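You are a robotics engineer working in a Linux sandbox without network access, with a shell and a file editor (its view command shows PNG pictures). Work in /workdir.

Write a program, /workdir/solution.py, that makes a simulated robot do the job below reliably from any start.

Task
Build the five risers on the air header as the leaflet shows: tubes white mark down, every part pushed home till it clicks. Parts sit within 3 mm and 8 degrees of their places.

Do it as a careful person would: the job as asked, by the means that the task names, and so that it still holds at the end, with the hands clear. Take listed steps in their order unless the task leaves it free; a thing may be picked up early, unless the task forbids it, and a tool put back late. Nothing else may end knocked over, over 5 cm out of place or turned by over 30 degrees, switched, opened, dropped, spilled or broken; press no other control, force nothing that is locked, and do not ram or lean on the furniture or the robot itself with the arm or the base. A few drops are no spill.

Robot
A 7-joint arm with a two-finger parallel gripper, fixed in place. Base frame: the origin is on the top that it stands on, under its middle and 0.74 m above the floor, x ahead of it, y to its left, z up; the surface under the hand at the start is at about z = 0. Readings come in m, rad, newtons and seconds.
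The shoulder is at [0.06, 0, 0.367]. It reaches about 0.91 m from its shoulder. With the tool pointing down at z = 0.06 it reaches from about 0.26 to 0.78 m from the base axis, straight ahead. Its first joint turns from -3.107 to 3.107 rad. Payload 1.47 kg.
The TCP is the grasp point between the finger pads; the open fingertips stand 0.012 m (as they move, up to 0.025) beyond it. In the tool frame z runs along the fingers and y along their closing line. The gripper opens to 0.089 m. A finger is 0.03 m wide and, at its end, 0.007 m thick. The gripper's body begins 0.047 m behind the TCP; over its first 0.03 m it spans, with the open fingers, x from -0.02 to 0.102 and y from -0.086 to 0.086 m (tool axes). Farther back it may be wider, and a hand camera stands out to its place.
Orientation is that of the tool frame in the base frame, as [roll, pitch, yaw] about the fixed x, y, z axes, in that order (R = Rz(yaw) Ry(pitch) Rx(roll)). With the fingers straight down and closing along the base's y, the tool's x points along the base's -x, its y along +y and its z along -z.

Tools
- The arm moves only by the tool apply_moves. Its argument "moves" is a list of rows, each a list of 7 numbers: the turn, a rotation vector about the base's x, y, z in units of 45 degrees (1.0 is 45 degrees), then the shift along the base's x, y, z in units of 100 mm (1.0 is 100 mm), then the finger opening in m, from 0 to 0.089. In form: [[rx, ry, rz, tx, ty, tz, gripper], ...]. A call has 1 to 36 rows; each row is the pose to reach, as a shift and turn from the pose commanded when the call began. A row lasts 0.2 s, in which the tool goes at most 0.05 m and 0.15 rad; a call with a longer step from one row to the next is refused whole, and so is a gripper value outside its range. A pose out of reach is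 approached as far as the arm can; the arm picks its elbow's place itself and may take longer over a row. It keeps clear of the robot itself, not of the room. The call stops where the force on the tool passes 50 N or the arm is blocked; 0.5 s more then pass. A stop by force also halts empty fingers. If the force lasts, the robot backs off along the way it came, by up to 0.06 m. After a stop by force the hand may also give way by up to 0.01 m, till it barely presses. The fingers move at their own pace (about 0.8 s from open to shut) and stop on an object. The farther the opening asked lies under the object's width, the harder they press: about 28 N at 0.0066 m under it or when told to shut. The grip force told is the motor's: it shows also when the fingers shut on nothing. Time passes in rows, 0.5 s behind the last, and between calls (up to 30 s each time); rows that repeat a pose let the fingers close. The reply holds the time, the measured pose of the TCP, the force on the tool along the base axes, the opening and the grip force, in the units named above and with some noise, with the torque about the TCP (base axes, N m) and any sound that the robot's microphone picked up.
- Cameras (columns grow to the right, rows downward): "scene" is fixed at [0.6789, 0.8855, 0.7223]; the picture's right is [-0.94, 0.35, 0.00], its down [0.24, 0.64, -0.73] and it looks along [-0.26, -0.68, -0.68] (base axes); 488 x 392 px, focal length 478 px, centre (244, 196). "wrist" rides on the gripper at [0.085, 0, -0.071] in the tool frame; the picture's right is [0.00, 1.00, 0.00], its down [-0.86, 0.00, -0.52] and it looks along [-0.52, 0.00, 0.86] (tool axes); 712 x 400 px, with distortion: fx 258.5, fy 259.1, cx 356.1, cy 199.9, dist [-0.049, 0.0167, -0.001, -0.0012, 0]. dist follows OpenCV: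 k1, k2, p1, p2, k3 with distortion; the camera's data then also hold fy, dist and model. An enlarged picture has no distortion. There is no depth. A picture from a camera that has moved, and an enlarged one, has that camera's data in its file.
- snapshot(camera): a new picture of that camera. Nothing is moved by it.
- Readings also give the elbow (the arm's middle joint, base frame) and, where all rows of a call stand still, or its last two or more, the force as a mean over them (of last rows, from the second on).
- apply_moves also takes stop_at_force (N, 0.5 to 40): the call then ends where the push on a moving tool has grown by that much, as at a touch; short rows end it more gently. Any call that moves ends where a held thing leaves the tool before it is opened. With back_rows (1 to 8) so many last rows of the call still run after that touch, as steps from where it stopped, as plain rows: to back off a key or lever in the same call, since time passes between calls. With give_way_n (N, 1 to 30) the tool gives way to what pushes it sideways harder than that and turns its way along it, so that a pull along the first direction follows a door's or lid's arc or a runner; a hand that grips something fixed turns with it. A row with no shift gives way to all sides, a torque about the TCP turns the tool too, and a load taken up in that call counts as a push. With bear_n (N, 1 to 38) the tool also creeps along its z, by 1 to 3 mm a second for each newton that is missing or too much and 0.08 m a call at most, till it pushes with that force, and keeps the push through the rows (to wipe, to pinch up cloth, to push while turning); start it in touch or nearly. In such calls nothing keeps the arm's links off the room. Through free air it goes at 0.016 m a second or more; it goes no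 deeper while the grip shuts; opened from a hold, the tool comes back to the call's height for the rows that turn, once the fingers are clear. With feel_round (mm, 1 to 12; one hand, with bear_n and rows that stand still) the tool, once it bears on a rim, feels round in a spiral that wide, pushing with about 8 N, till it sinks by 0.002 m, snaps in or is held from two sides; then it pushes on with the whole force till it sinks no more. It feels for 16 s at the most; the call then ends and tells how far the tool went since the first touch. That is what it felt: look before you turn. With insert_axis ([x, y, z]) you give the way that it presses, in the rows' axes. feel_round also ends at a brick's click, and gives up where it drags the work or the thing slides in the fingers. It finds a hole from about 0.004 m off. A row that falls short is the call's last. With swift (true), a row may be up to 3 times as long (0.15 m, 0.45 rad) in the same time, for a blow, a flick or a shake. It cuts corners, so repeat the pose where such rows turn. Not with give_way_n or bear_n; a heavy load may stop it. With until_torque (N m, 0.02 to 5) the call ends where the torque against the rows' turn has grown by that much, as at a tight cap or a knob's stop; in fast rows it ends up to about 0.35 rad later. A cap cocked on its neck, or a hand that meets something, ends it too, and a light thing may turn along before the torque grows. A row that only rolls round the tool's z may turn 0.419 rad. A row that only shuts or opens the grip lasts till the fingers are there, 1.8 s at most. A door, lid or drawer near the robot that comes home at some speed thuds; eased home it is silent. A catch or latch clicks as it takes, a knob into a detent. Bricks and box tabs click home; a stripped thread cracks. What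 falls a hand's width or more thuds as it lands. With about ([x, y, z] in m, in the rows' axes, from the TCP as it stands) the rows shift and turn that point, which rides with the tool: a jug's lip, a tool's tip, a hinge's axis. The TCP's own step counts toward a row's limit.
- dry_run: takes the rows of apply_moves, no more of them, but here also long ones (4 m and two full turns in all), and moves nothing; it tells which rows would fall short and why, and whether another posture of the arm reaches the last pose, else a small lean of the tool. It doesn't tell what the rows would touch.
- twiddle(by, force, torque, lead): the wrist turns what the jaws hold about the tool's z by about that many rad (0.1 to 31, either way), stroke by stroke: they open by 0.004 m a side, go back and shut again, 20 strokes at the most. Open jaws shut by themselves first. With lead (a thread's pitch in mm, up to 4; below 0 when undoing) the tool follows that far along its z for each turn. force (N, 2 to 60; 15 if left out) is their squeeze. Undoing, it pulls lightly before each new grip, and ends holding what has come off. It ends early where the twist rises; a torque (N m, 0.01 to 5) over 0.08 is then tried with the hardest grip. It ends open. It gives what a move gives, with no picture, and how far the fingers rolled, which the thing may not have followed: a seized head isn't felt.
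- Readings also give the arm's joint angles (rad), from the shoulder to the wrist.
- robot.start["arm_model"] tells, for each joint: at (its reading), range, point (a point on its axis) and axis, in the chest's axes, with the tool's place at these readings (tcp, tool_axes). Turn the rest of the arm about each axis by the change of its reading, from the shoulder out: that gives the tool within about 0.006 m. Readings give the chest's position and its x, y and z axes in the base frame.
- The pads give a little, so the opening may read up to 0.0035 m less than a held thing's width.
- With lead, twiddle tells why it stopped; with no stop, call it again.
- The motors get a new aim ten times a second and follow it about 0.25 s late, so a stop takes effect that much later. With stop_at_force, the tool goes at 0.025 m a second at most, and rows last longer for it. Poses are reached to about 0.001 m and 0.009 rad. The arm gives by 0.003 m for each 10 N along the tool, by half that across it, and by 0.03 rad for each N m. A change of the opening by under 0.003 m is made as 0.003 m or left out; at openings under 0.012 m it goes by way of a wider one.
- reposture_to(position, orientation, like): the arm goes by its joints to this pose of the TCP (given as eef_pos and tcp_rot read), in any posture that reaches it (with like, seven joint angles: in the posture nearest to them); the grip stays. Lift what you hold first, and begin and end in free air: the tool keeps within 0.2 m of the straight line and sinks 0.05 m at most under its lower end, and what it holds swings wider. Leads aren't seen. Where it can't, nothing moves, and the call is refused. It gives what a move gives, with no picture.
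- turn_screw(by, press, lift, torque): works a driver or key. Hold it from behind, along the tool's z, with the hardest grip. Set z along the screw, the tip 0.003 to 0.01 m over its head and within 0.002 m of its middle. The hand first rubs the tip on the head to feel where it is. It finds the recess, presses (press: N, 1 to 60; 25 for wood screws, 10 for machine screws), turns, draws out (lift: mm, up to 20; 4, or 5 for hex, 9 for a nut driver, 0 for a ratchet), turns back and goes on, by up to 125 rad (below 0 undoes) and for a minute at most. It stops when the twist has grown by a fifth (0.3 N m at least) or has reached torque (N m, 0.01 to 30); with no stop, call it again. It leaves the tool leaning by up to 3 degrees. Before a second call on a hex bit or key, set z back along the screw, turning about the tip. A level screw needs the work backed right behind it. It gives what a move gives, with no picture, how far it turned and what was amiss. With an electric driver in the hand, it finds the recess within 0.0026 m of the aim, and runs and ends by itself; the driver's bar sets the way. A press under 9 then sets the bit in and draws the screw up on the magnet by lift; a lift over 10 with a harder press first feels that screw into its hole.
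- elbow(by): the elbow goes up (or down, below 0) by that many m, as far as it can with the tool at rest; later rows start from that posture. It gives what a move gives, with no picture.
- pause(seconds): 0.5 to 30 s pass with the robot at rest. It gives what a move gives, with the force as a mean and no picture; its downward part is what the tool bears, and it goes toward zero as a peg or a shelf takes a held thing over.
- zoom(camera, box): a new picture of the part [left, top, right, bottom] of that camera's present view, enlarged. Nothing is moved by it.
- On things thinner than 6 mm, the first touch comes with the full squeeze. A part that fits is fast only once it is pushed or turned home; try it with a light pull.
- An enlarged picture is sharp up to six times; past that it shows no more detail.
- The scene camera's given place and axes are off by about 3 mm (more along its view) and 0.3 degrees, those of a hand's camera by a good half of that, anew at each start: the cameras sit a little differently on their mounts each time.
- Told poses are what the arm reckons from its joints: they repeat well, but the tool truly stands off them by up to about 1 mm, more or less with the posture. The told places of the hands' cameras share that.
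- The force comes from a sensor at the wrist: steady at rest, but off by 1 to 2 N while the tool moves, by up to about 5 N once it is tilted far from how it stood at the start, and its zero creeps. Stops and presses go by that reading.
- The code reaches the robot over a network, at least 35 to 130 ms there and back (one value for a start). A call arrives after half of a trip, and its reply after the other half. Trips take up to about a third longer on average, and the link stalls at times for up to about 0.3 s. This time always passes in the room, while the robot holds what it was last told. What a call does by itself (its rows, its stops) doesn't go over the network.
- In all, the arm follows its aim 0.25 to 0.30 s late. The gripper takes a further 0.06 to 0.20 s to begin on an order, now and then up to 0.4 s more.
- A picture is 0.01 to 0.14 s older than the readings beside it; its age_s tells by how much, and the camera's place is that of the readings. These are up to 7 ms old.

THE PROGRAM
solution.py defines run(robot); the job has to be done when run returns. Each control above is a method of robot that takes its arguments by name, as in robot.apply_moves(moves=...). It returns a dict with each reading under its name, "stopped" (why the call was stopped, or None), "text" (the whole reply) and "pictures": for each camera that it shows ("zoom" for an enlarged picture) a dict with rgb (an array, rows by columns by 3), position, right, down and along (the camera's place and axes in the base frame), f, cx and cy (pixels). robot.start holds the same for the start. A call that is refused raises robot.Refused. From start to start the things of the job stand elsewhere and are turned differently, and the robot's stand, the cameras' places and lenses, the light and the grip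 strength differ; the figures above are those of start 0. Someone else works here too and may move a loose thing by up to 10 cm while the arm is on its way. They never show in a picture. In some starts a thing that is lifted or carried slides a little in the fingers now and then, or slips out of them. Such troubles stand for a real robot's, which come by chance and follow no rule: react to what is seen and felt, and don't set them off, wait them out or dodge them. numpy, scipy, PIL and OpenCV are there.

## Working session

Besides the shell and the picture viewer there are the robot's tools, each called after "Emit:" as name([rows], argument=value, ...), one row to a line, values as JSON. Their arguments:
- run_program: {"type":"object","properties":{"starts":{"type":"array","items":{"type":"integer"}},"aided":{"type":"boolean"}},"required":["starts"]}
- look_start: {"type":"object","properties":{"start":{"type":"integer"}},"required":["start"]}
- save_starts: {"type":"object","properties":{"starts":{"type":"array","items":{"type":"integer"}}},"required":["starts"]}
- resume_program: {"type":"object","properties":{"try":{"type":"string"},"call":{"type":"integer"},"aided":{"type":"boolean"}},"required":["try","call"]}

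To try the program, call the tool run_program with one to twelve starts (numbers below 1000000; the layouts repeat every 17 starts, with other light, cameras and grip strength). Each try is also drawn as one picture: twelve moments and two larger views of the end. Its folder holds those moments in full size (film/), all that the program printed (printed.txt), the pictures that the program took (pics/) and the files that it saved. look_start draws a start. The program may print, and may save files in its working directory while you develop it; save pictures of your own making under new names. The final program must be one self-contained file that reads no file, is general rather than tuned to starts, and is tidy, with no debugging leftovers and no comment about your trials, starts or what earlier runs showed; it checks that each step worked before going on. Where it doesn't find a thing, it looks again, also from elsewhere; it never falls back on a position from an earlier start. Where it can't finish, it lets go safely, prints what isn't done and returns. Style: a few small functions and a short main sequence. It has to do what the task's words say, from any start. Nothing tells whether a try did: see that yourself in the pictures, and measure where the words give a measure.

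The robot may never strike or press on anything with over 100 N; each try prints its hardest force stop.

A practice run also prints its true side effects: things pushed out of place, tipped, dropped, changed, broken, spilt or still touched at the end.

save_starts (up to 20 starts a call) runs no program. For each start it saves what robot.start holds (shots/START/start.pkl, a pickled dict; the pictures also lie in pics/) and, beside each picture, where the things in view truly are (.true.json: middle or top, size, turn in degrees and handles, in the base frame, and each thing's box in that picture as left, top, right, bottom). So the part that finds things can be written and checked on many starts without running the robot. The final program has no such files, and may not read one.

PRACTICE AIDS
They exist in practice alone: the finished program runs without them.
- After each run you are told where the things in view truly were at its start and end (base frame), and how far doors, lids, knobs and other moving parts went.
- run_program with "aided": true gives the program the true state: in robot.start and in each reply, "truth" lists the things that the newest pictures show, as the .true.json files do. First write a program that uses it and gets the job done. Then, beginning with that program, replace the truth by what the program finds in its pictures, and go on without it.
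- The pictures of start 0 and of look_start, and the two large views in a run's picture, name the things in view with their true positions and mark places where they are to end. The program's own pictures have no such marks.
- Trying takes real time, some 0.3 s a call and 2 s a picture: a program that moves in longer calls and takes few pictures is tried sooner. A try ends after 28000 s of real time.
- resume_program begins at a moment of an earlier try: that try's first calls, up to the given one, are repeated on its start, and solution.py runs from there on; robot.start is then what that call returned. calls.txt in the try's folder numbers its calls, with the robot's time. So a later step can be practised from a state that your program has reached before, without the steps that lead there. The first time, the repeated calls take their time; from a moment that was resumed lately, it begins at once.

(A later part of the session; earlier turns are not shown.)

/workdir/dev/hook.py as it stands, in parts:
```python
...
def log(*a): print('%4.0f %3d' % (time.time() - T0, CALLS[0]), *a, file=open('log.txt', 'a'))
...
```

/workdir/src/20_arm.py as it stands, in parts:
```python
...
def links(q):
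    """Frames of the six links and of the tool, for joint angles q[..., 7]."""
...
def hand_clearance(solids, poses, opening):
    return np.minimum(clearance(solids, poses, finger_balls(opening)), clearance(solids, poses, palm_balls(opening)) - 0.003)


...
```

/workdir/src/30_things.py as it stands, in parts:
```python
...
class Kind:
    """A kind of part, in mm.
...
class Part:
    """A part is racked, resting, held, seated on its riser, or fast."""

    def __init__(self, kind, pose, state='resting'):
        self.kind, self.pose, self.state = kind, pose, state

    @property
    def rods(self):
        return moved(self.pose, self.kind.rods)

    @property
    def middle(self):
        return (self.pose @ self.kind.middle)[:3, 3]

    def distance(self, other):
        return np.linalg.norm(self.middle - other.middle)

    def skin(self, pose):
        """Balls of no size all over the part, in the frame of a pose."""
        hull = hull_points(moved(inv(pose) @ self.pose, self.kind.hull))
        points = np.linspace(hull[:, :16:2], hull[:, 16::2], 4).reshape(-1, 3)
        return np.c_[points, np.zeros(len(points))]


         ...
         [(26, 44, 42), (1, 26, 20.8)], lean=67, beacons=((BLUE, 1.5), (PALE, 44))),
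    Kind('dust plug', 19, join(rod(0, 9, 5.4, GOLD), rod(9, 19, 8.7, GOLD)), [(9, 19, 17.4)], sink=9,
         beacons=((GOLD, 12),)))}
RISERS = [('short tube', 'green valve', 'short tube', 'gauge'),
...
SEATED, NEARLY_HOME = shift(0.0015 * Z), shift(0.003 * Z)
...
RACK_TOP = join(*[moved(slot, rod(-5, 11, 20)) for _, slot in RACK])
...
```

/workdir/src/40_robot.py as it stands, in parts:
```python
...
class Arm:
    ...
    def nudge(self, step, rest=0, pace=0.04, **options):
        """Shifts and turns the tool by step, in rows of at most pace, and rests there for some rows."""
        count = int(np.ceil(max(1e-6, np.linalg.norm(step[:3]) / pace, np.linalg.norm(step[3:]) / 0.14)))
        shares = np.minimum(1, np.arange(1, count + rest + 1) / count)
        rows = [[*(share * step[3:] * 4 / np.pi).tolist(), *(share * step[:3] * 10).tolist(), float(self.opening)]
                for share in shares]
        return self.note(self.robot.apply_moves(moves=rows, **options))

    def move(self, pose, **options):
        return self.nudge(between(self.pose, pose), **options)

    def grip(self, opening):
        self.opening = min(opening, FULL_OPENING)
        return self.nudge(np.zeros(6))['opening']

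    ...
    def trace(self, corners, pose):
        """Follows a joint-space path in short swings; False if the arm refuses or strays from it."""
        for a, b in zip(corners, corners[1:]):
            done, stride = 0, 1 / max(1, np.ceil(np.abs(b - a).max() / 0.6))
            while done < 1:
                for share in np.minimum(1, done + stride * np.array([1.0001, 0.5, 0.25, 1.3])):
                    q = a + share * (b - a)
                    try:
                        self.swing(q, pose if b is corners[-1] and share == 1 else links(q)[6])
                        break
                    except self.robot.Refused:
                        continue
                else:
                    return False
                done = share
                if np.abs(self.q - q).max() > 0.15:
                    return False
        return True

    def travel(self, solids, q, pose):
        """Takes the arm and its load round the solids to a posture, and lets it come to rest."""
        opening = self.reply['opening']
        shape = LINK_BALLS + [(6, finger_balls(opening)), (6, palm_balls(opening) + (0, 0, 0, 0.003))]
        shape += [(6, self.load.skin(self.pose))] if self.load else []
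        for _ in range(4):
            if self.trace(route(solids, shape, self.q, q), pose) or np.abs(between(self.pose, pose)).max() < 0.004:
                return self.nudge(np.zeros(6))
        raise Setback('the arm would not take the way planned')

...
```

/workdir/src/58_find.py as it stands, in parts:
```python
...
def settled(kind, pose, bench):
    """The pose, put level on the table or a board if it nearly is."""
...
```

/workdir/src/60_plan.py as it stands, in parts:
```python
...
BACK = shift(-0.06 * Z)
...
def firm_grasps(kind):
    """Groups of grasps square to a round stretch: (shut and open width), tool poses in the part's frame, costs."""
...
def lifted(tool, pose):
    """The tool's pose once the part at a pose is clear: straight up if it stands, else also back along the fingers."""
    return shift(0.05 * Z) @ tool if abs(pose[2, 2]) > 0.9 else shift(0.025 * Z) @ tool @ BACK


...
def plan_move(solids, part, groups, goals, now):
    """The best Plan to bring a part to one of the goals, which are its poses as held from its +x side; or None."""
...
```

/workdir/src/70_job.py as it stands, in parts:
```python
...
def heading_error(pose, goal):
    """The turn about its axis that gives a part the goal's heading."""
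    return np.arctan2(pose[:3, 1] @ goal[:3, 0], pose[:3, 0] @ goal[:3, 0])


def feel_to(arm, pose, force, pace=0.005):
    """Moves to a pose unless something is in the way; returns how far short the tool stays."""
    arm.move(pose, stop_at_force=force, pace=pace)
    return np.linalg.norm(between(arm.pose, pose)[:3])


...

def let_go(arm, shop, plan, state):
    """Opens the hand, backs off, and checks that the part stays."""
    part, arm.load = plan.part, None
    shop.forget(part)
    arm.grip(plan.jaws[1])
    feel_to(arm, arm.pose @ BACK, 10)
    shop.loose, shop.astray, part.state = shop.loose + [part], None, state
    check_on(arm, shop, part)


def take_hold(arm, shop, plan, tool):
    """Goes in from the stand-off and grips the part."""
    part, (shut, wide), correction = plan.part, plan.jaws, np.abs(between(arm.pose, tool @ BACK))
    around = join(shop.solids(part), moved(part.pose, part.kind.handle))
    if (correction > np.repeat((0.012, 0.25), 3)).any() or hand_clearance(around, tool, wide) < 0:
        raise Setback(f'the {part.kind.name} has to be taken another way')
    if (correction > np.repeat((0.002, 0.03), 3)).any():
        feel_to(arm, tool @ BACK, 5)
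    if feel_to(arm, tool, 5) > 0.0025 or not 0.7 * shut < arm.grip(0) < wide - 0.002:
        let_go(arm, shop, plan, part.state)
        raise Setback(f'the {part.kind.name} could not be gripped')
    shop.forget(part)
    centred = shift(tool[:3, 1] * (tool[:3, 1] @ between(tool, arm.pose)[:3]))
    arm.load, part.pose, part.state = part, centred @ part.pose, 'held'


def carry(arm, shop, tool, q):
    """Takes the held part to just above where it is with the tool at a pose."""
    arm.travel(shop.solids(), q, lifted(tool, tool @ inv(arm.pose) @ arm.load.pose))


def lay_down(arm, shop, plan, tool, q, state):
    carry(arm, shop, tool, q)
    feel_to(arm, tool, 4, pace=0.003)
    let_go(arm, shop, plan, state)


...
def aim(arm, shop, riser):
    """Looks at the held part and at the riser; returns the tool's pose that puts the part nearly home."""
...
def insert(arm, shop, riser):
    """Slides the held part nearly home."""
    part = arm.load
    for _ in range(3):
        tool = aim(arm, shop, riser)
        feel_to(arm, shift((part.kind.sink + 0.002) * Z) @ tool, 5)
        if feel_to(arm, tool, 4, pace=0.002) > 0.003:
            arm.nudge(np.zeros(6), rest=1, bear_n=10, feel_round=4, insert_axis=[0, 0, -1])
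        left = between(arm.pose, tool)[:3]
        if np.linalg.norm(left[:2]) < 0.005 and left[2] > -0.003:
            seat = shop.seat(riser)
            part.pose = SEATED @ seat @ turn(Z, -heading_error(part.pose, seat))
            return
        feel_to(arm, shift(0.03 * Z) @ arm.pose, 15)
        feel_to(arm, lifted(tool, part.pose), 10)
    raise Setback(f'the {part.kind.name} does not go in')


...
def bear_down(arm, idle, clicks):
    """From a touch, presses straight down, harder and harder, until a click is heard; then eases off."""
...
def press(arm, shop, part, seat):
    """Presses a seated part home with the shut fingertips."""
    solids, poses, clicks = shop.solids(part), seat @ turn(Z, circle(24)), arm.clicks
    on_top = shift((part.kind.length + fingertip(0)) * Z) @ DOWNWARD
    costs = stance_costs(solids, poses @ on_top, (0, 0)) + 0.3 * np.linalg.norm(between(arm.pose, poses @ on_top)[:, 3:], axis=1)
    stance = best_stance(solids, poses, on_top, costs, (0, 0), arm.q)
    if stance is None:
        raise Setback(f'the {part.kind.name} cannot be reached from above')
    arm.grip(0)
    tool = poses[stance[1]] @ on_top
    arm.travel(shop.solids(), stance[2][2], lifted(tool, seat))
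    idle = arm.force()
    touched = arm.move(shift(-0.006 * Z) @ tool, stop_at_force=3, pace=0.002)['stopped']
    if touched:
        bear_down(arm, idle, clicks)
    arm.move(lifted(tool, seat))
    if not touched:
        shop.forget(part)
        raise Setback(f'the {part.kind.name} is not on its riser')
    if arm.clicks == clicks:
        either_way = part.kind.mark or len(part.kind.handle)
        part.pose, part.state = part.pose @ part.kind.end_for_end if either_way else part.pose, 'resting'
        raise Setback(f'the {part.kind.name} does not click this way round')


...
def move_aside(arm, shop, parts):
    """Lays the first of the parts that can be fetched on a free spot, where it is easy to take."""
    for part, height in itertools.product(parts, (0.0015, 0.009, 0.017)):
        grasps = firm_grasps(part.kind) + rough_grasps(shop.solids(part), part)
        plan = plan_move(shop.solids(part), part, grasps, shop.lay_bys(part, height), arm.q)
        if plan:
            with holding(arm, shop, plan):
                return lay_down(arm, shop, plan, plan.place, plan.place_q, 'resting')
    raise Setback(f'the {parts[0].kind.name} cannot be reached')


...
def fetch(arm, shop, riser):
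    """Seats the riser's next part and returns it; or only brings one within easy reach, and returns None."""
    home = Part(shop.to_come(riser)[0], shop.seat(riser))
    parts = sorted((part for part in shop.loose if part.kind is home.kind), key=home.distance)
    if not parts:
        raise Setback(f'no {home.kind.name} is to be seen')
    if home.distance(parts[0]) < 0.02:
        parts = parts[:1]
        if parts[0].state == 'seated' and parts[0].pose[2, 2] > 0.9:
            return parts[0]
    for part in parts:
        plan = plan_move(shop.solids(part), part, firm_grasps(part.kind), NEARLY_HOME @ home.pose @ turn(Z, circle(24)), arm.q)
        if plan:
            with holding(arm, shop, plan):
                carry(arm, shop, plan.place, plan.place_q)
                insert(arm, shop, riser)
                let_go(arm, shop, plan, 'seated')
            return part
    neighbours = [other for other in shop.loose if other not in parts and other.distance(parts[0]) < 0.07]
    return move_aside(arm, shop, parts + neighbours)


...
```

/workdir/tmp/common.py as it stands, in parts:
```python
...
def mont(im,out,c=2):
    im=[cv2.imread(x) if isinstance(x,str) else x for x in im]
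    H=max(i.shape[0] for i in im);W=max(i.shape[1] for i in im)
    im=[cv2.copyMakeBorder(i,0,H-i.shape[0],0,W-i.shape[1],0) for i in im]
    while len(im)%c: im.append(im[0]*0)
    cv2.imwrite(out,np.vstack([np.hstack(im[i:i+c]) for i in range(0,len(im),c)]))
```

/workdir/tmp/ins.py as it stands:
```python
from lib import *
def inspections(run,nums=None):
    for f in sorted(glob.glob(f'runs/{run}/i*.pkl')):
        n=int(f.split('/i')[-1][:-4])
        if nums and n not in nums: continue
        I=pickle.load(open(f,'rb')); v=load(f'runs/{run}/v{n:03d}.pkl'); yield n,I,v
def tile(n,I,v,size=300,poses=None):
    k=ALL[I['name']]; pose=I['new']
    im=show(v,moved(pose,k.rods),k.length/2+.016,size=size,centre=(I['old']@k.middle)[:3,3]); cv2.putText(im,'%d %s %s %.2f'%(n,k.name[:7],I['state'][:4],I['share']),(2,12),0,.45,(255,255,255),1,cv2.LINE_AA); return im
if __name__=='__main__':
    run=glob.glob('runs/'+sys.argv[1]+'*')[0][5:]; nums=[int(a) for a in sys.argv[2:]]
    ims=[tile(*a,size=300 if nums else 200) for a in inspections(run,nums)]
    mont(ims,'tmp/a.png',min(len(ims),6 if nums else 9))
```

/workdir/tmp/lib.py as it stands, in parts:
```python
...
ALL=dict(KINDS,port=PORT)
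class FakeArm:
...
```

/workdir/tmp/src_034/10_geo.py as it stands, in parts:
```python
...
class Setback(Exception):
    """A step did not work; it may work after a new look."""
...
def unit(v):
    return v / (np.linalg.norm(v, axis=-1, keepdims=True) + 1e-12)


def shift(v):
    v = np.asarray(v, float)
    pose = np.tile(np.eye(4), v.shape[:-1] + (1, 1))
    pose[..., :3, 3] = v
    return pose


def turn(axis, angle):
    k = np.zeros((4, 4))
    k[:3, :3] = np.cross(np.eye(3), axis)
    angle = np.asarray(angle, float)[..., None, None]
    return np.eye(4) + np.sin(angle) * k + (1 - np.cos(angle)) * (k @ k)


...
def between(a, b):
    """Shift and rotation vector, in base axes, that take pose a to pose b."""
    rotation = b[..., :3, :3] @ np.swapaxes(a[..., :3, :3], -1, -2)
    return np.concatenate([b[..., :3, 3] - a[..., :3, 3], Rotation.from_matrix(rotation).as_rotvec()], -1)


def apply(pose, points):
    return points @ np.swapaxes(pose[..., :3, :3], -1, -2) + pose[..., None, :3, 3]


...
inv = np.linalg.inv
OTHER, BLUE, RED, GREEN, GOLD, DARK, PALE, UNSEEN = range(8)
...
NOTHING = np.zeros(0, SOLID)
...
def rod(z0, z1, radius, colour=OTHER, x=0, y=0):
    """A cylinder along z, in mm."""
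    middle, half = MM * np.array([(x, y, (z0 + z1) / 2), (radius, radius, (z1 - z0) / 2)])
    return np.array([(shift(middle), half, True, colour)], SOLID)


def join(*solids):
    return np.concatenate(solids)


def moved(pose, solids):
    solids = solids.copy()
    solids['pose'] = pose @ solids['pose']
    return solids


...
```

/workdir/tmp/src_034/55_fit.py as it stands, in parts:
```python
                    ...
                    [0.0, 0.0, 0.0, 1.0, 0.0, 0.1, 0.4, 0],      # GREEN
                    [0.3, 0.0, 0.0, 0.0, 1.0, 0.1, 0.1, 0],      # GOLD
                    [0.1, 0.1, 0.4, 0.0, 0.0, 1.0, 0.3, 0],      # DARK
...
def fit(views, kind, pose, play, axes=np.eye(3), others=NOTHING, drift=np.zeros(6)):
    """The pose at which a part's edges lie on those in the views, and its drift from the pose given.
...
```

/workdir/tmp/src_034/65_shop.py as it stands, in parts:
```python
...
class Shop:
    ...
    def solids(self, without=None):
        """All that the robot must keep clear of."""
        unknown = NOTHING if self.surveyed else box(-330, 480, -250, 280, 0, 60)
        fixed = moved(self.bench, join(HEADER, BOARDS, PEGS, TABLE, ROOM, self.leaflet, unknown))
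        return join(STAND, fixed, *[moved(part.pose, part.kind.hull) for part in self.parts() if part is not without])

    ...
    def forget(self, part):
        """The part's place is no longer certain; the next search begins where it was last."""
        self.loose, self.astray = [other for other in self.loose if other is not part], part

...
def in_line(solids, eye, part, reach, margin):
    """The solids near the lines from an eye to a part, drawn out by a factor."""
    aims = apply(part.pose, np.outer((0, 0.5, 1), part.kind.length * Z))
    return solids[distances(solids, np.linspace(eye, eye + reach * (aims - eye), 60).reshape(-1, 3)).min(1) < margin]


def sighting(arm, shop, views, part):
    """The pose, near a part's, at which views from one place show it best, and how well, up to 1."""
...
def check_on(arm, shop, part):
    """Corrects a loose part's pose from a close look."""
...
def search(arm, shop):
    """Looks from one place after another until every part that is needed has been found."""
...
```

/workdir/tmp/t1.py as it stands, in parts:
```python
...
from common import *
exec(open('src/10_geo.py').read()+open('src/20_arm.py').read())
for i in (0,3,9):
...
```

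```bash
cd /workdir && export OMP_NUM_THREADS=1 OPENBLAS_NUM_THREADS=1 && python - <<'E'
import re
s=open('src/30_things.py').read()
s=s.replace("""    Kind('dust plug', 19, join(rod(0, 9, 5.4, GOLD), rod(9, 19, 8.7, GOLD)), [(9, 19, 17.4)], sink=9,
         beacons=((GOLD, 12),)))}""","""    Kind('dust plug', 19, join(rod(0, 1, 4.5, GOLD), rod(1, 8, 5.45, GOLD), rod(8, 18, 8.75, GOLD), rod(18, 19, 7.8, GOLD)),
         [(8, 19, 17.5)], sink=8, beacons=((GOLD, 12),)))}""")
open('src/30_things.py','w').write(s)
E
cat > tmp/t27.py <<'E'
from ins import *
import re
for d in sorted(glob.glob('runs/03[45]_*')):
    run=d[5:]; last=None; held=None
    for l in open(d+'/log.txt'):
        m=re.search(r'look v(\d+) (\w+) ',l)
        if m and m.group(2) in('racked','resting','seated'): last=int(m.group(1)); held=None
        if m and m.group(2)=='held' and held is None: held=int(m.group(1))
        m=re.search(r' in (direct|FELT) \[(.*?)\]',l); fail='does not go in' in l
        if 'insert t' in l and held: pair=last,held
        if m or fail:
            (n1,I1,v1),(n2,I2,v2)=inspections(run,pair)
            k=ALL[I1['name']]; M=I2['old']@inv(I1['new']); v1.pose=M@v1.pose
            axes=v2.tool[:3,:3]; oth=join(moved(I1['bench'],RACK_TOP),*[moved(p,ALL[n].rods) for n,p in I1['others']]); 
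            oth=moved(M,in_line(oth,(inv(M)@v1.pose)[:3,3],Part(k,I1['new']),2,k.radius+.008))
            oth=oth if I1['state']=='racked' else NOTHING
            pose,dr=fit([v1,v2],k,I2['old'],(.005,.005,.005,.01,.01,.01),axes,oth)
            e=(pose[:3,3]-I2['new'][:3,3]); sight=unit((I2['new'][:3,3]-v2.eye)*(1,1,0))
            off=np.array([float(x) for x in m.group(2).split()]) if m else np.full(3,np.nan)
            phi=np.degrees(np.arccos(unit(v2.eye-Part(k,pose).middle)@pose[:3,2]))
            if fail or m.group(1)=='FELT' or abs(e@sight)>.0015: print(run,pair,k.name,I1['state'],'phi %.0f'%phi,'joint-single along sight %.1f'%(e@sight*1e3),'  ',m.group(1) if m else 'FAIL','truth along %.1f across %.1f'%(-off@sight,-off@np.cross(Z,sight)))
E
python tmp/t27.py
```

```text
034_start16 (42, 43) short tube racked phi 66 joint-single along sight 2.4    direct truth along 0.4 across 0.3
034_start16 (46, 47) short tube racked phi 54 joint-single along sight 0.3    FELT truth along 0.7 across -0.2
034_start16 (58, 59) long tube racked phi 61 joint-single along sight 1.4    FELT truth along 1.1 across 0.1
034_start16 (62, 63) green valve resting phi 116 joint-single along sight -0.1    FELT truth along 1.1 across -0.1
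034_start16 (72, 73) end cap resting phi 114 joint-single along sight 0.1    FELT truth along -1.6 across -1.3
034_start16 (76, 77) red valve resting phi 115 joint-single along sight -7.3    FELT truth along -4.4 across 0.1
034_start16 (94, 95) short tube racked phi 66 joint-single along sight 1.7    direct truth along -0.1 across -0.0
034_start16 (102, 103) short tube racked phi 66 joint-single along sight 1.7    direct truth along -0.0 across -0.1
034_start16 (106, 107) short tube racked phi 66 joint-single along sight 2.1    direct truth along -0.1 across -0.5
034_start16 (126, 127) dust plug resting phi 55 joint-single along sight -2.1    direct truth along 0.3 across -0.3
034_start4 (42, 43) short tube racked phi 66 joint-single along sight 1.9    direct truth along -0.4 across 0.2
034_start4 (50, 51) long tube racked phi 62 joint-single along sight 2.1    direct truth along -0.1 across 0.1
034_start4 (54, 55) long tube racked phi 62 joint-single along sight 2.0    direct truth along -0.2 across -0.1
034_start4 (58, 59) long tube racked phi 62 joint-single along sight 1.6    direct truth along -0.1 across 0.1
034_start4 (92, 93) short tube racked phi 66 joint-single along sight 2.0    direct truth along -0.1 across 0.4
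034_start4 (104, 105) short tube racked phi 65 joint-single along sight 1.9    direct truth along 0.1 across 0.4
034_start4 (108, 109) short tube racked phi 65 joint-single along sight 1.7    direct truth along -0.0 across -0.2
035_start17 (42, 43) short tube racked phi 67 joint-single along sight 0.8    FELT truth along -0.7 across 0.3
035_start17 (46, 47) short tube racked phi 79 joint-single along sight 0.4    FELT truth along -1.7 across -0.4
035_start17 (50, 51) long tube racked phi 50 joint-single along sight 1.8    direct truth along 0.0 across 0.0
035_start17 (54, 55) long tube racked phi 63 joint-single along sight 2.2    direct truth along -0.2 across 0.1
035_start17 (81, 82) green valve resting phi 116 joint-single along sight 0.2    FELT truth along 1.0 across 1.0
035_start17 (85, 86) end cap resting phi 105 joint-single along sight -0.3    FELT truth along 0.2 across 0.0
035_start17 (95, 96) red valve resting phi 136 joint-single along sight -2.9    direct truth along -0.7 across -0.0
035_start17 (101, 102) short tube racked phi 67 joint-single along sight 2.1    direct truth along 0.3 across 0.3
035_start17 (123, 124) silencer resting phi 124 joint-single along sight 5.2    direct truth along 0.4 across 0.5
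035_start20 (56, 57) long tube racked phi 63 joint-single along sight 1.4    FELT truth along -3.2 across 1.9
035_start20 (64, 65) white valve resting phi 37 joint-single along sight -0.4    FELT truth along -3.1 across 0.0
035_start20 (74, 75) end cap resting phi 120 joint-single along sight 0.4    FELT truth along 0.6 across -0.9
035_start20 (96, 97) short tube racked phi 67 joint-single along sight 1.7    direct truth along -0.1 across -0.6
035_start20 (104, 105) short tube racked phi 70 joint-single along sight 1.7    direct truth along 0.3 across -0.1
035_start20 (108, 109) short tube racked phi 68 joint-single along sight 1.6    direct truth along 0.3 across 0.1
035_start22 (42, 43) short tube racked phi 54 joint-single along sight 0.1    FELT truth along 2.1 across -0.1
035_start22 (46, 47) long tube racked phi 64 joint-single along sight 2.1    direct truth along 0.0 across 0.0
035_start22 (99, 100) short tube racked phi 66 joint-single along sight 2.3    direct truth along 0.5 across 0.2
035_start22 (103, 104) short tube racked phi 52 joint-single along sight 1.6    direct truth along 0.1 across -0.3
035_start23 (67, 68) long tube racked phi 66 joint-single along sight 1.6    direct truth along 0.3 across -0.1
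035_start23 (89, 90) end cap resting phi 105 joint-single along sight -0.1    FELT truth along 1.5 across 0.5
035_start23 (115, 116) short tube racked phi 67 joint-single along sight 1.9    direct truth along 0.1 across -0.4
035_start26 (56, 57) long tube racked phi 51 joint-single along sight 0.8    FELT truth along -2.6 across -0.3
035_start26 (60, 61) long tube racked phi 68 joint-single along sight 1.6    direct truth along -0.0 across 0.1
035_start26 (68, 69) green valve resting phi 112 joint-single along sight 0.7    FELT truth along 1.1 across -0.2
035_start26 (98, 99) red valve resting phi 131 joint-single along sight -0.2    FELT truth along 2.2 across 0.0
035_start26 (116, 117) short tube racked phi 68 joint-single along sight 1.7    direct truth along 0.1 across 0.1
035_start26 (128, 129) coupler resting phi 126 joint-single along sight 1.9    direct truth along 0.2 across -0.2
035_start26 (138, 139) dust plug resting phi 82 joint-single along sight 0.3    FAIL truth along nan across nan
035_start26 (146, 147) dust plug resting phi 82 joint-single along sight 1.6    FAIL truth along nan across nan
035_start26 (154, 155) dust plug resting phi 81 joint-single along sight 3.1    FAIL truth along nan across nan
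035_start26 (162, 163) dust plug resting phi 81 joint-single along sight 5.2    FAIL truth along nan across nan
035_start30 (58, 59) long tube racked phi 64 joint-single along sight 3.1    direct truth along 0.1 across -0.3
035_start30 (62, 63) long tube racked phi 61 joint-single along sight 2.1    direct truth along 0.3 across 0.2
035_start30 (70, 71) white valve resting phi 114 joint-single along sight 0.0    FELT truth along 2.7 across -0.1
035_start30 (78, 79) end cap resting phi 75 joint-single along sight 0.2    FELT truth along 1.3 across -0.3
035_start30 (102, 103) short tube racked phi 67 joint-single along sight 2.9    direct truth along 0.2 across -0.0
035_start30 (106, 107) gauge resting phi 61 joint-single along sight -1.5    FELT truth along -2.1 across -1.0
035_start30 (110, 111) short tube racked phi 66 joint-single along sight 2.5    direct truth along -0.1 across -0.5
035_start30 (114, 115) short tube racked phi 66 joint-single along sight 2.0    direct truth along -0.0 across 0.4
035_start30 (136, 137) dust plug resting phi 113 joint-single along sight 5.3    direct truth along -0.2 across -0.3
035_start30 (144, 145) dust plug resting phi 43 joint-single along sight -2.6    direct truth along 0.0 across 0.1
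035_start30 (148, 149) dust plug resting phi 43 joint-single along sight -3.9    direct truth along 0.3 across 0.7
035_start30 (160, 161) dust plug resting phi 42 joint-single along sight 1.6    direct truth along 0.1 across -0.0
035_start30 (164, 165) dust plug resting phi 42 joint-single along sight 1.9    direct truth along -0.3 across 0.2
035_start30 (172, 173) dust plug resting phi 58 joint-single along sight -7.2    direct truth along -0.4 across 0.3
035_start30 (176, 177) dust plug resting phi 43 joint-single along sight -3.1    direct truth along 0.0 across 0.1
```

```bash
cd /workdir && export OMP_NUM_THREADS=1 OPENBLAS_NUM_THREADS=1 && cat >> tmp/ins.py <<'E'
class FakeShop(Shop):
    def __init__(s,I): s.bench=I['bench']; s.leaflet=I['leaflet']; s.loose=[Part(ALL[n],p) for n,p in I['others']]; s.fast=[]
def redo(I,v,old=None):
    part=Part(ALL[I['name']],I['old'] if old is None else old,I['state']); arm=FakeArm(v.tool); arm.load=part if I['held'] else None
    return sighting(arm,FakeShop(I),[v],part)
E
cat > tmp/t28.py <<'E'
from ins import *
np.set_printoptions(precision=1,suppress=True)
ims=[]
for run,nums in (('035_start26',[138,139,145,146,147,153,154,155,161,162,169,170,175,176,178,182]),('035_start30',[135,136,137,139,140,141,143,144,145,147,148,149,151,152])):
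    for n,I,v in inspections(run,nums):
        k=ALL[I['name']]; pose,share=redo(I,v); d=between(I['new']@k.middle,pose@k.middle)
        print(n,I['state'],'was',(I['new']@k.middle)[:3,3]*1e3,'%.2f'%I['share'],'now',(pose@k.middle)[:3,3]*1e3,'%.2f'%share,np.degrees(d[3:]),'sight',unit(pose[:3,3]-v.eye)*10)
        I['new'],I['share']=pose,share; ims.append(tile(n,I,v))
mont(ims,'tmp/a.png',6)
E
python tmp/t28.py
```

```text
138 resting was [272.6  51.6  19.5] 0.59 now [272.2  50.1  19.6] 0.76 [ 0.1 -0.   0. ] sight [-2.5 -8.8 -4. ]
139 held was [444.5 177.3 288.4] 0.31 now [444.1 177.3 287.9] 0.43 [-0.6 -4.6  0.1] sight [-9.4  2.4 -2.3]
145 resting was [274.2  53.1  20.2] 0.65 now [273.7  51.2  20.2] 0.78 [ 0.2 -0.1 -0. ] sight [-2.5 -8.9 -3.9]
146 resting was [276.1  48.4  20.2] 0.65 now [274.5  48.4  20.3] 0.78 [ 0.1 -0.2  0. ] sight [-9.2  0.1 -3.9]
147 held was [443.6 177.2 288.1] 0.43 now [443.4 177.2 287.8] 0.49 [ 0.   0.2 -0. ] sight [-9.5  2.4 -2.1]
153 resting was [275.6  47.8  20.7] 0.67 now [273.7  47.8  20.6] 0.80 [ 0.  -0.2  0. ] sight [-9.2  0.3 -3.8]
154 resting was [272.6  51.8  20.5] 0.63 now [272.2  50.3  20.5] 0.80 [ 0.1 -0.  -0. ] sight [-3.3 -8.6 -3.9]
155 held was [444.8 177.4 287.2] 0.40 now [444.6 177.4 286.9] 0.42 [-0.   0.1  0. ] sight [-9.5  2.4 -2.2]
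161 resting was [273.4  53.1  21. ] 0.70 now [272.7  51.1  21. ] 0.80 [ 0.2 -0.1  0. ] sight [-3.1 -8.7 -3.9]
162 resting was [273.7  53.4  21. ] 0.67 now [273.   51.4  21. ] 0.77 [ 0.2 -0.1  0. ] sight [-3.1 -8.7 -3.8]
169 resting was [274.1  53.2  21.1] 0.68 now [273.4  51.1  21.2] 0.74 [ 0.1 -0.   0. ] sight [-3.1 -8.7 -3.7]
170 resting was [273.4  53.2  21.1] 0.69 now [272.9  51.3  21.1] 0.78 [ 0.1 -0.1  0. ] sight [-2.3 -9.  -3.7]
175 resting was [277.8  28.4  18.6] 0.59 now [277.8  28.3  18.7] 0.78 [-0.1 -0.1 -0.9] sight [-1.7  2.5 -9.5]
176 held was [544.  276.4 286.5] 0.28 now [543.9 276.5 286.4] 0.34 [0.1 0.3 0. ] sight [ 9.6 -2.4 -1. ]
178 seated was [543.3 277.2 233.7] 0.39 now [543.5 277.2 234.3] 0.32 [0. 0. 0.] sight [ 9.1 -2.3 -3.3]
182 seated was [445.3 177.1 235.5] 0.11 now [445.1 177.  235.8] 0.11 [-0. -0. -0.] sight [-6.4 -1.7 -7.5]
135 resting was [417.4 351.   17.2] 0.41 now [417.1 350.5  17.1] 0.45 [-0.   0.  -1.7] sight [ 4.5  7.3 -5.2]
136 resting was [422.7 358.3  17.4] 0.62 now [423.2 359.3  15.7] 0.71 [ 2.3 -0.9 -0.5] sight [ 0.9  1.6 -9.8]
137 held was [445.2 175.4 286.7] 0.29 now [445.  169.2 290.5] 0.55 [ 0.3  0.4 -0. ] sight [ 0.  -9.5  3.2]
139 seated was [445.4 176.5 237.4] 0.29 now [445.4 176.5 237.3] 0.23 [-0.  0. -0.] sight [  0.1 -10.    0.9]
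140 resting was [445.  181.1 237.4] 0.41 now [444.6 180.8 237.4] 0.40 [ 0.  0. -0.] sight [-3.7 -2.7 -8.9]
141 held was [445.5 176.3 287.7] 0.40 now [445.1 176.  288.1] 0.39 [ 0. -0.  0.] sight [-5.5 -3.2 -7.7]
143 seated was [443.7 177.6 236.3] 0.41 now [443.4 177.5 236.7] 0.42 [ 0. -0. -0.] sight [-4.1 -2.2 -8.9]
144 resting was [445.4 177.2 236.3] 0.47 now [445.2 176.7 236.3] 0.47 [ 0. -0.  0.] sight [-2.1 -4.2 -8.8]
145 held was [444.7 175.8 288.7] 0.58 now [444.5 175.5 289.5] 0.66 [ 0.3 -0.3 -0. ] sight [-4.6 -4.6 -7.6]
147 seated was [445.  176.8 235.7] 0.36 now [444.8 176.5 236. ] 0.36 [ 0. -0.  0.] sight [-3.2 -3.2 -8.9]
148 resting was [444.9 177.8 235.7] 0.38 now [444.5 177.8 235.7] 0.38 [ 0. -0.  0.] sight [-4.7 -0.7 -8.8]
149 held was [442.7 176.1 290.3] 0.44 now [441.5 175.6 289.3] 0.42 [  3.7 -13.4  -0.1] sight [-6.3 -1.7 -7.6]
151 seated was [444.9 176.  236. ] 0.40 now [444.7 175.9 236.1] 0.39 [-0. -0. -0.] sight [-2.3 -0.6 -9.7]
152 resting was [444.5 176.6 236. ] 0.40 now [444.  176.5 236. ] 0.37 [ 0. -0.  0.] sight [-4.6 -1.1 -8.8]
```

View /workdir/tmp/a.png

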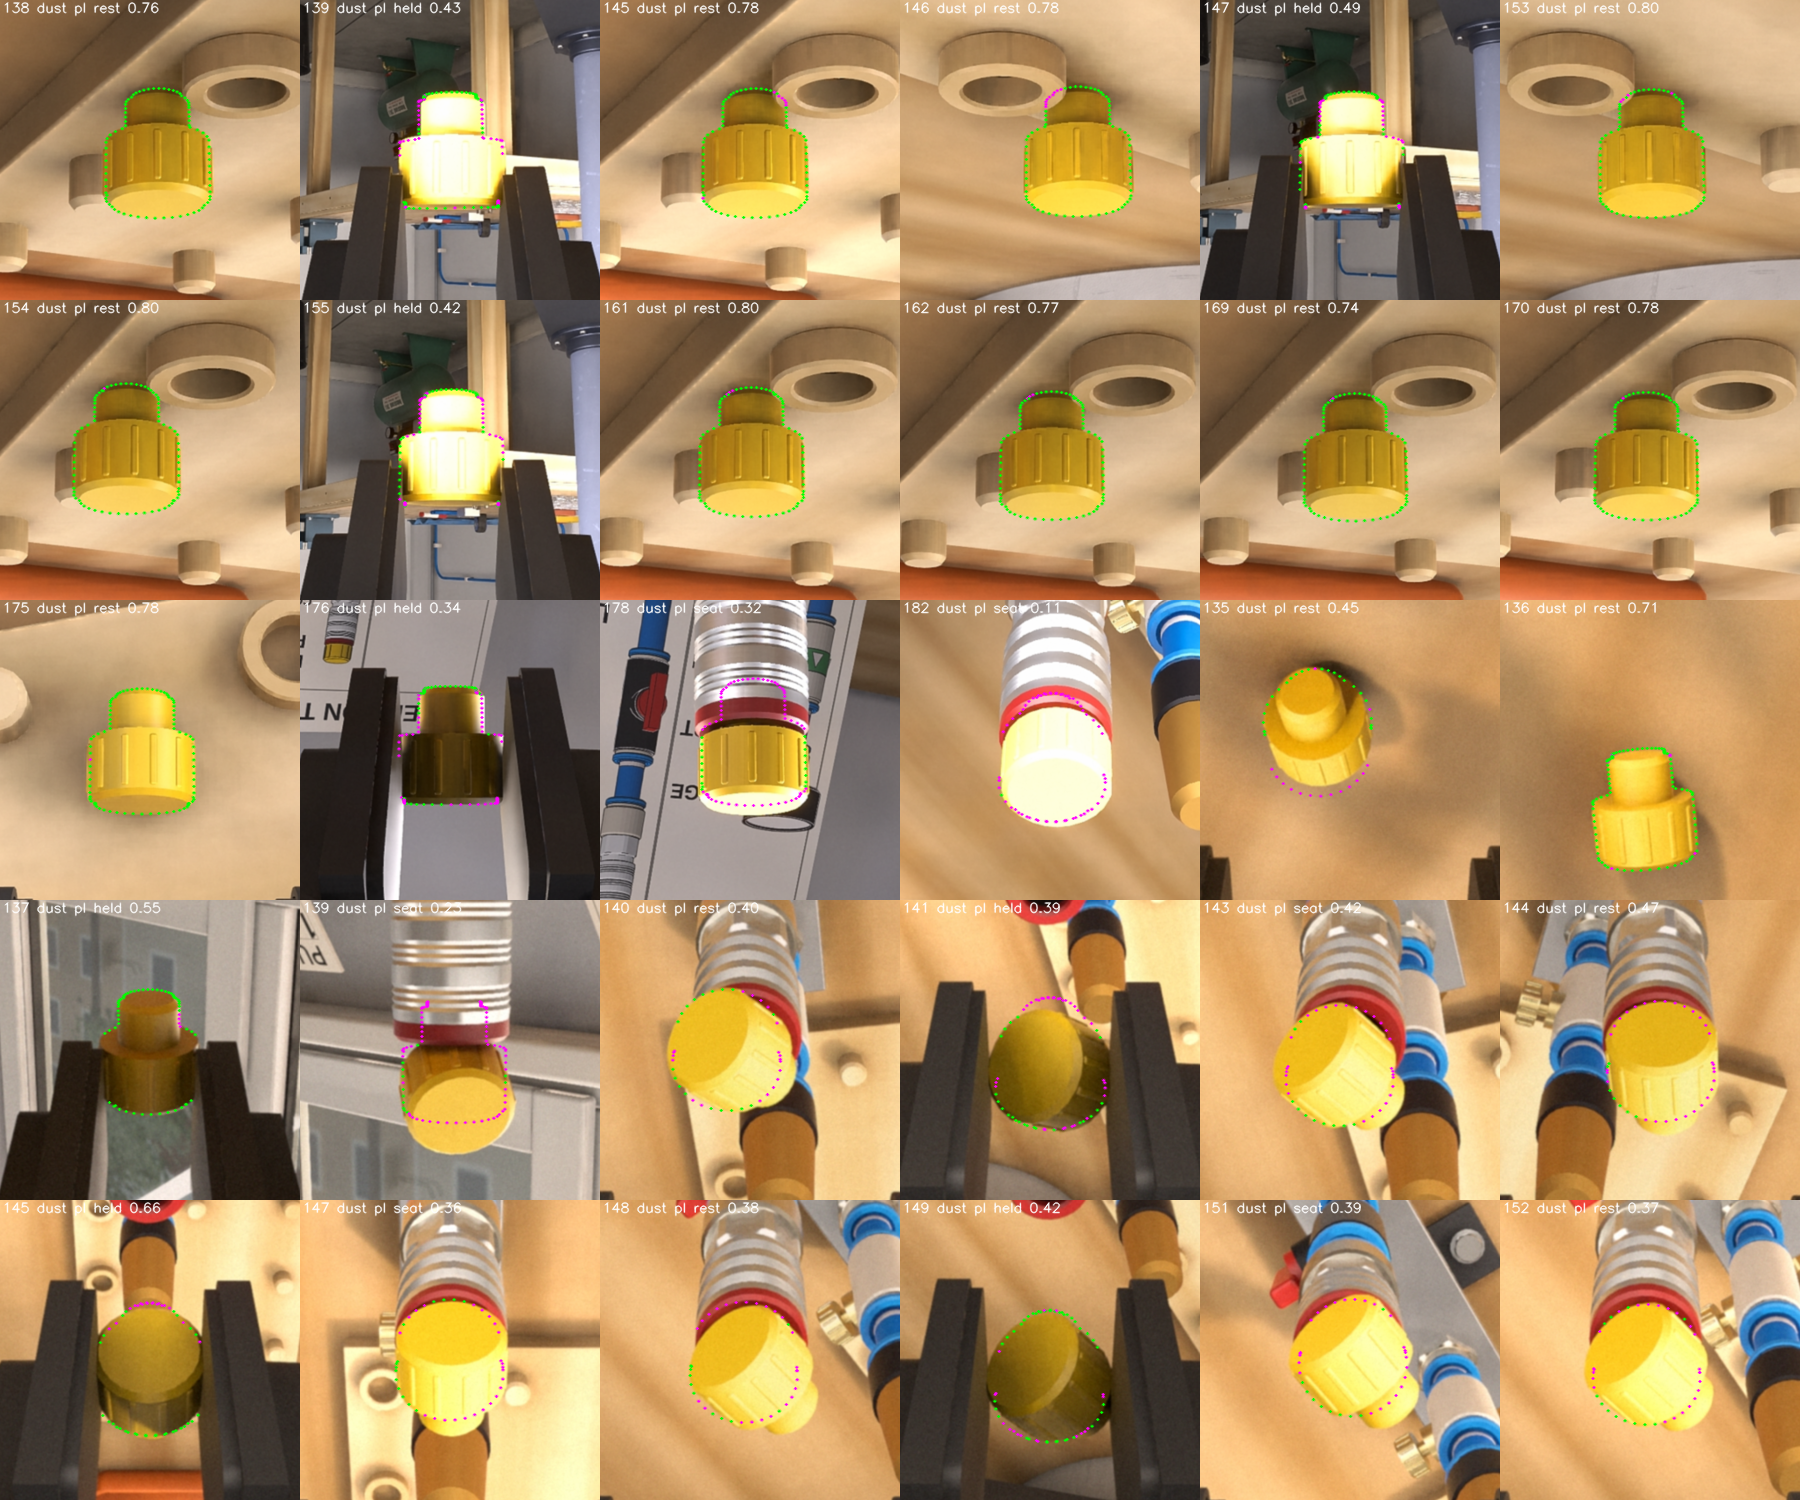

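```bash
cd /workdir && export OMP_NUM_THREADS=1 OPENBLAS_NUM_THREADS=1 && python - <<'E'
def sub(f,a,b):
    s=open(f).read(); assert s.count(a)==1,(f,a,s.count(a)); open(f,'w').write(s.replace(a,b))
sub('src/55_fit.py',"[0.3, 0.0, 0.0, 0.0, 1.0, 0.1, 0.1, 0],      # GOLD","[0.3, 0.0, 0.0, 0.0, 1.0, 0.1, 0.4, 0],      # GOLD")
sub('src/40_robot.py',"if np.abs(self.q - q).max() > 0.15:","if np.abs(links(self.q)[3] - links(q)[3]).max() > 0.12:")
sub('src/40_robot.py',"or np.abs(between(self.pose, pose)).max() < 0.004:","or is_near(self.pose, pose, 0.004, 0.02):")
sub('src/10_geo.py',"def apply(pose, points):",'''def is_near(a, b, length, angle):
    step = between(a, b)
    return np.linalg.norm(step[:3]) < length and np.linalg.norm(step[3:]) < angle


def apply(pose, points):''')
sub('src/30_things.py','''    """A part is racked, resting, held, seated on its riser, or fast."""

    def __init__(self, kind, pose, state='resting'):
        self.kind, self.pose, self.state = kind, pose, state''','''    """A part is racked, resting, held, seated on its riser, or fast; misses counts how often it would not go in."""

    def __init__(self, kind, pose, state='resting'):
        self.kind, self.pose, self.state, self.misses = kind, pose, state, 0''')
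J='src/70_job.py'
sub(J,'''def let_go(arm, shop, plan, state):
    """Opens the hand, backs off, and checks that the part stays."""
    part, arm.load = plan.part, None
    shop.forget(part)
    arm.grip(plan.jaws[1])
    feel_to(arm, arm.pose @ BACK, 10)
    shop.loose, shop.astray, part.state = shop.loose + [part], None, state
    check_on(arm, shop, part)
''','''def release(arm, shop, plan):
    """Opens the hand and backs off."""
    arm.load = None
    shop.forget(plan.part)
    arm.grip(plan.jaws[1])
    feel_to(arm, arm.pose @ BACK, 10)


def let_go(arm, shop, plan, state):
    """Releases a part, and checks that it stays."""
    part = plan.part
    release(arm, shop, plan)
    part.pose = settled(part.kind, part.pose, shop.bench) if state == 'resting' else part.pose
    shop.loose, shop.astray, part.state = shop.loose + [part], None, state
    check_on(arm, shop, part)
''')
sub(J,'''    part, (shut, wide), correction = plan.part, plan.jaws, np.abs(between(arm.pose, tool @ BACK))
    around = join(shop.solids(part), moved(part.pose, part.kind.handle))
    if (correction > np.repeat((0.012, 0.25), 3)).any() or hand_clearance(around, tool, wide) < 0:
        raise Setback(f'the {part.kind.name} has to be taken another way')
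    if (correction > np.repeat((0.002, 0.03), 3)).any():
''','''    part, (shut, wide) = plan.part, plan.jaws
    around = join(shop.solids(part), moved(part.pose, part.kind.handle))
    if not is_near(arm.pose, tool @ BACK, 0.014, 0.28) or hand_clearance(around, tool, wide) < 0:
        raise Setback(f'the {part.kind.name} has to be taken another way')
    if not is_near(arm.pose, tool @ BACK, 0.0025, 0.035):
''')
sub(J,'''def lay_down(arm, shop, plan, tool, q, state):
    carry(arm, shop, tool, q)
    feel_to(arm, tool, 4, pace=0.003)
    let_go(arm, shop, plan, state)
''','''def lay_down(arm, shop, tool, q):
    carry(arm, shop, tool, q)
    feel_to(arm, tool, 4, pace=0.003)
''')
sub(J,'''            lay_down(arm, shop, plan, tool, q, state)
''','''            lay_down(arm, shop, tool, q)
            let_go(arm, shop, plan, state)
''')
sub(J,'''    """Slides the held part nearly home."""
    part = arm.load
    for _ in range(3):
        tool = aim(arm, shop, riser)
''','''    """Slides the held part nearly home; after a miss it aims nearer or farther, which the camera judges least well."""
    part = arm.load
    for farther in (0, 0.004, -0.004):
        tool = aim(arm, shop, riser)
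        tool = shift(farther * unit((part.middle - (arm.pose @ arm.camera)[:3, 3]) * (1, 1, 0))) @ tool
''')
sub(J,'''        if feel_to(arm, tool, 4, pace=0.002) > 0.003:
            arm.nudge(np.zeros(6), rest=1, bear_n=10, feel_round=4, insert_axis=[0, 0, -1])
        left = between(arm.pose, tool)[:3]
        if np.linalg.norm(left[:2]) < 0.005 and left[2] > -0.003:
''','''        slack = min(0.003, part.kind.sink / 4)
        if feel_to(arm, tool, 4, pace=0.002) > slack:
            arm.nudge(np.zeros(6), rest=1, bear_n=10, feel_round=4, insert_axis=[0, 0, -1])
        left = between(arm.pose, tool)[:3]
        if np.linalg.norm(left[:2]) < 0.005 and left[2] > -slack:
''')
sub(J,'''        feel_to(arm, lifted(tool, part.pose), 10)
    raise''','''        feel_to(arm, lifted(tool, part.pose), 10)
    part.misses += 1
    raise''')
sub(J,'''    if touched:
        bear_down(arm, idle, clicks)
    arm.move(lifted(tool, seat))
    if not touched:
        shop.forget(part)
        raise Setback(f'the {part.kind.name} is not on its riser')
    if arm.clicks == clicks:
        either_way = part.kind.mark or len(part.kind.handle)
        part.pose, part.state = part.pose @ part.kind.end_for_end if either_way else part.pose, 'resting'
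        raise Setback(f'the {part.kind.name} does not click this way round')
''','''    proud = arm.pose[2, 3] - tool[2, 3]
    if touched and proud < 0.005:
        bear_down(arm, idle, clicks)
    arm.move(lifted(tool, seat))
    if not touched:
        shop.forget(part)
        raise Setback(f'the {part.kind.name} is not on its riser')
    if arm.clicks == clicks:
        part.pose, part.state = shift((proud - SEATED[2, 3]) * Z) @ seat @ turn(Z, -heading_error(part.pose, seat)), 'resting'
        if proud < 0.005 and (part.kind.mark or len(part.kind.handle)):
            part.pose = part.pose @ part.kind.end_for_end
        else:
            part.misses = 2
        raise Setback(f'the {part.kind.name} does not click')
''')
sub(J,'''                return lay_down(arm, shop, plan, plan.place, plan.place_q, 'resting')
''','''                lay_down(arm, shop, plan.place, plan.place_q)
                return release(arm, shop, plan)
''')
sub(J,'''    for part in parts:
        plan = plan_move(shop.solids(part), part, firm_grasps(part.kind), NEARLY_HOME''','''    for part in (part for part in parts if part.misses < 2):
        plan = plan_move(shop.solids(part), part, firm_grasps(part.kind), NEARLY_HOME''')
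E
grep -n "proud" src/70_job.py
```

```text
164:    proud = arm.pose[2, 3] - tool[2, 3]
165:    if touched and proud < 0.005:
172:        part.pose, part.state = shift((proud - SEATED[2, 3]) * Z) @ seat @ turn(Z, -heading_error(part.pose, seat)), 'resting'
173:        if proud < 0.005 and (part.kind.mark or len(part.kind.handle)):
```

```bash
cd /workdir && for f in runs/0[23]*/log.txt runs/0[123]*/printed.txt; do grep -H -B0 "left the tool" $f | cut -c1-150; done 2>/dev/null | head -50; ls runs | wc -l; ls runs/035_start17 | grep -v "pkl"
```

```text
runs/028_start9/log.txt:repo off [ 0.1   0.33 -0.33  0.02 -0.38 -0.01  0.05] the held thing left the tool; the commanded pose is now the measured one
runs/034_start4/log.txt: 978 753     carry t=1176 [ 402.2 -263.4  309.7] F [-6.2, -1.1, -2.9] T [0.28, -0.38, -0.57] o 0.0 ['heard: thud', 'stopped: t
runs/035_start17/log.txt: 350 238     add_part t=344 [301.9 190.2  98.7] F [-0.4, 0.1, 0.1] T [-0.02, -0.07, -0.04] o 0.0 ['stopped in row 14: the hel
runs/035_start26/log.txt: 567 420     add_part t=599 [436.4 -64.9  54.1] F [0.7, 0.0, 0.8] T [0.08, 0.03, 0.02] o 0.0 ['stopped in row 6: the held thi
--
runs/035_start26/log.txt:1601 1060     add_part t=1750 [275.1  60.7  61.6] F [0.1, -1.2, 0.6] T [0.23, -0.04, -0.05] o 0.0 ['stopped in row 3: the hel
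55
calls.txt
film
film.png
log.txt
pics
printed.txt
solution.py
```

```bash
cd /workdir && grep -l "left the tool" runs/*/calls.txt runs/*/printed.txt runs/*/log.txt | head -30; n=$(grep -n "left the tool" runs/034_start4/log.txt | cut -d: -f1); sed -n "$((n-8)),$((n+10))p" runs/034_start4/log.txt | cut -c1-230; for d in runs/03[0-3]*; do grep -H -i "slip\|lost\|dropped" $d/printed.txt $d/log.txt 2>/dev/null | cut -c1-170 | head -3; done
```

```text
runs/008_start0/log.txt
runs/028_start9/log.txt
runs/034_start4/log.txt
runs/035_start17/log.txt
runs/035_start26/log.txt
 958 737     bear_down t=1148 [ 509.7 -259.7  259.4] F [-0.3, -0.9, 0.0] T [0.13, -0.04, 0.0] o 0.0 
 958 737   pressed from z 259.1 peak 24 click
 958 738 == P2 coupler
 959 738   go for coupler at [ 647.3 -133.5   10.4] b75 sk0 t15 r0 cost 3.4 jaws [19.4 29.4]
 964 746   look v120 resting coupler [ 0.3  0.1 -0.4][ 0.1 -0.7  0.7] share 0.43
 966 747     take_hold t=1163 [ 625.  -137.9   30.5] F [-0.4, -0.7, 0.3] T [0.1, -0.04, 0.03] o 0.0288 
 967 748     take_hold t=1164 [ 625.1 -137.7   30.7] F [-0.16, -0.65, 0.37] T [0.1, 0.01, 0.02] o 0.0196 
 967 748   held, opening 0.0196
 978 753     carry t=1176 [ 402.2 -263.4  309.7] F [-6.2, -1.1, -2.9] T [0.28, -0.38, -0.57] o 0.0 ['heard: thud', 'stopped: the held thing left the tool; the commanded pose is now the measured one']
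 978 753 SETBACK in add_part the part slipped out of the fingers
 978 753 search ['coupler']
 986 764   found coupler [ 479 -340    7] t90
 986 764 == P2 coupler
 987 764   go for coupler at [ 479.3 -340.4    7.1] b90 sk0 t0 r0 cost 5.2 jaws [20.8 30.8]
 994 773   look v125 resting coupler [-0.4  2.9  0.3][-0.3  0.  -0.1] share 0.59
 995 774     take_hold t=1202 [ 476.  -358.8   87.8] F [-0.2, -1.2, -0.2] T [0.18, -0.03, 0.0] o 0.0312 
 997 775     take_hold t=1205 [ 475.6 -359.3   27.7] F [0.1, -1.3, -0.2] T [0.2, -0.01, 0.0] o 0.0312 
 998 776     take_hold t=1206 [ 475.6 -359.3   27.9] F [0.04, -1.21, -0.18] T [0.19, 0.0, 0.0] o 0.0209 
 998 776   held, opening 0.0209
```

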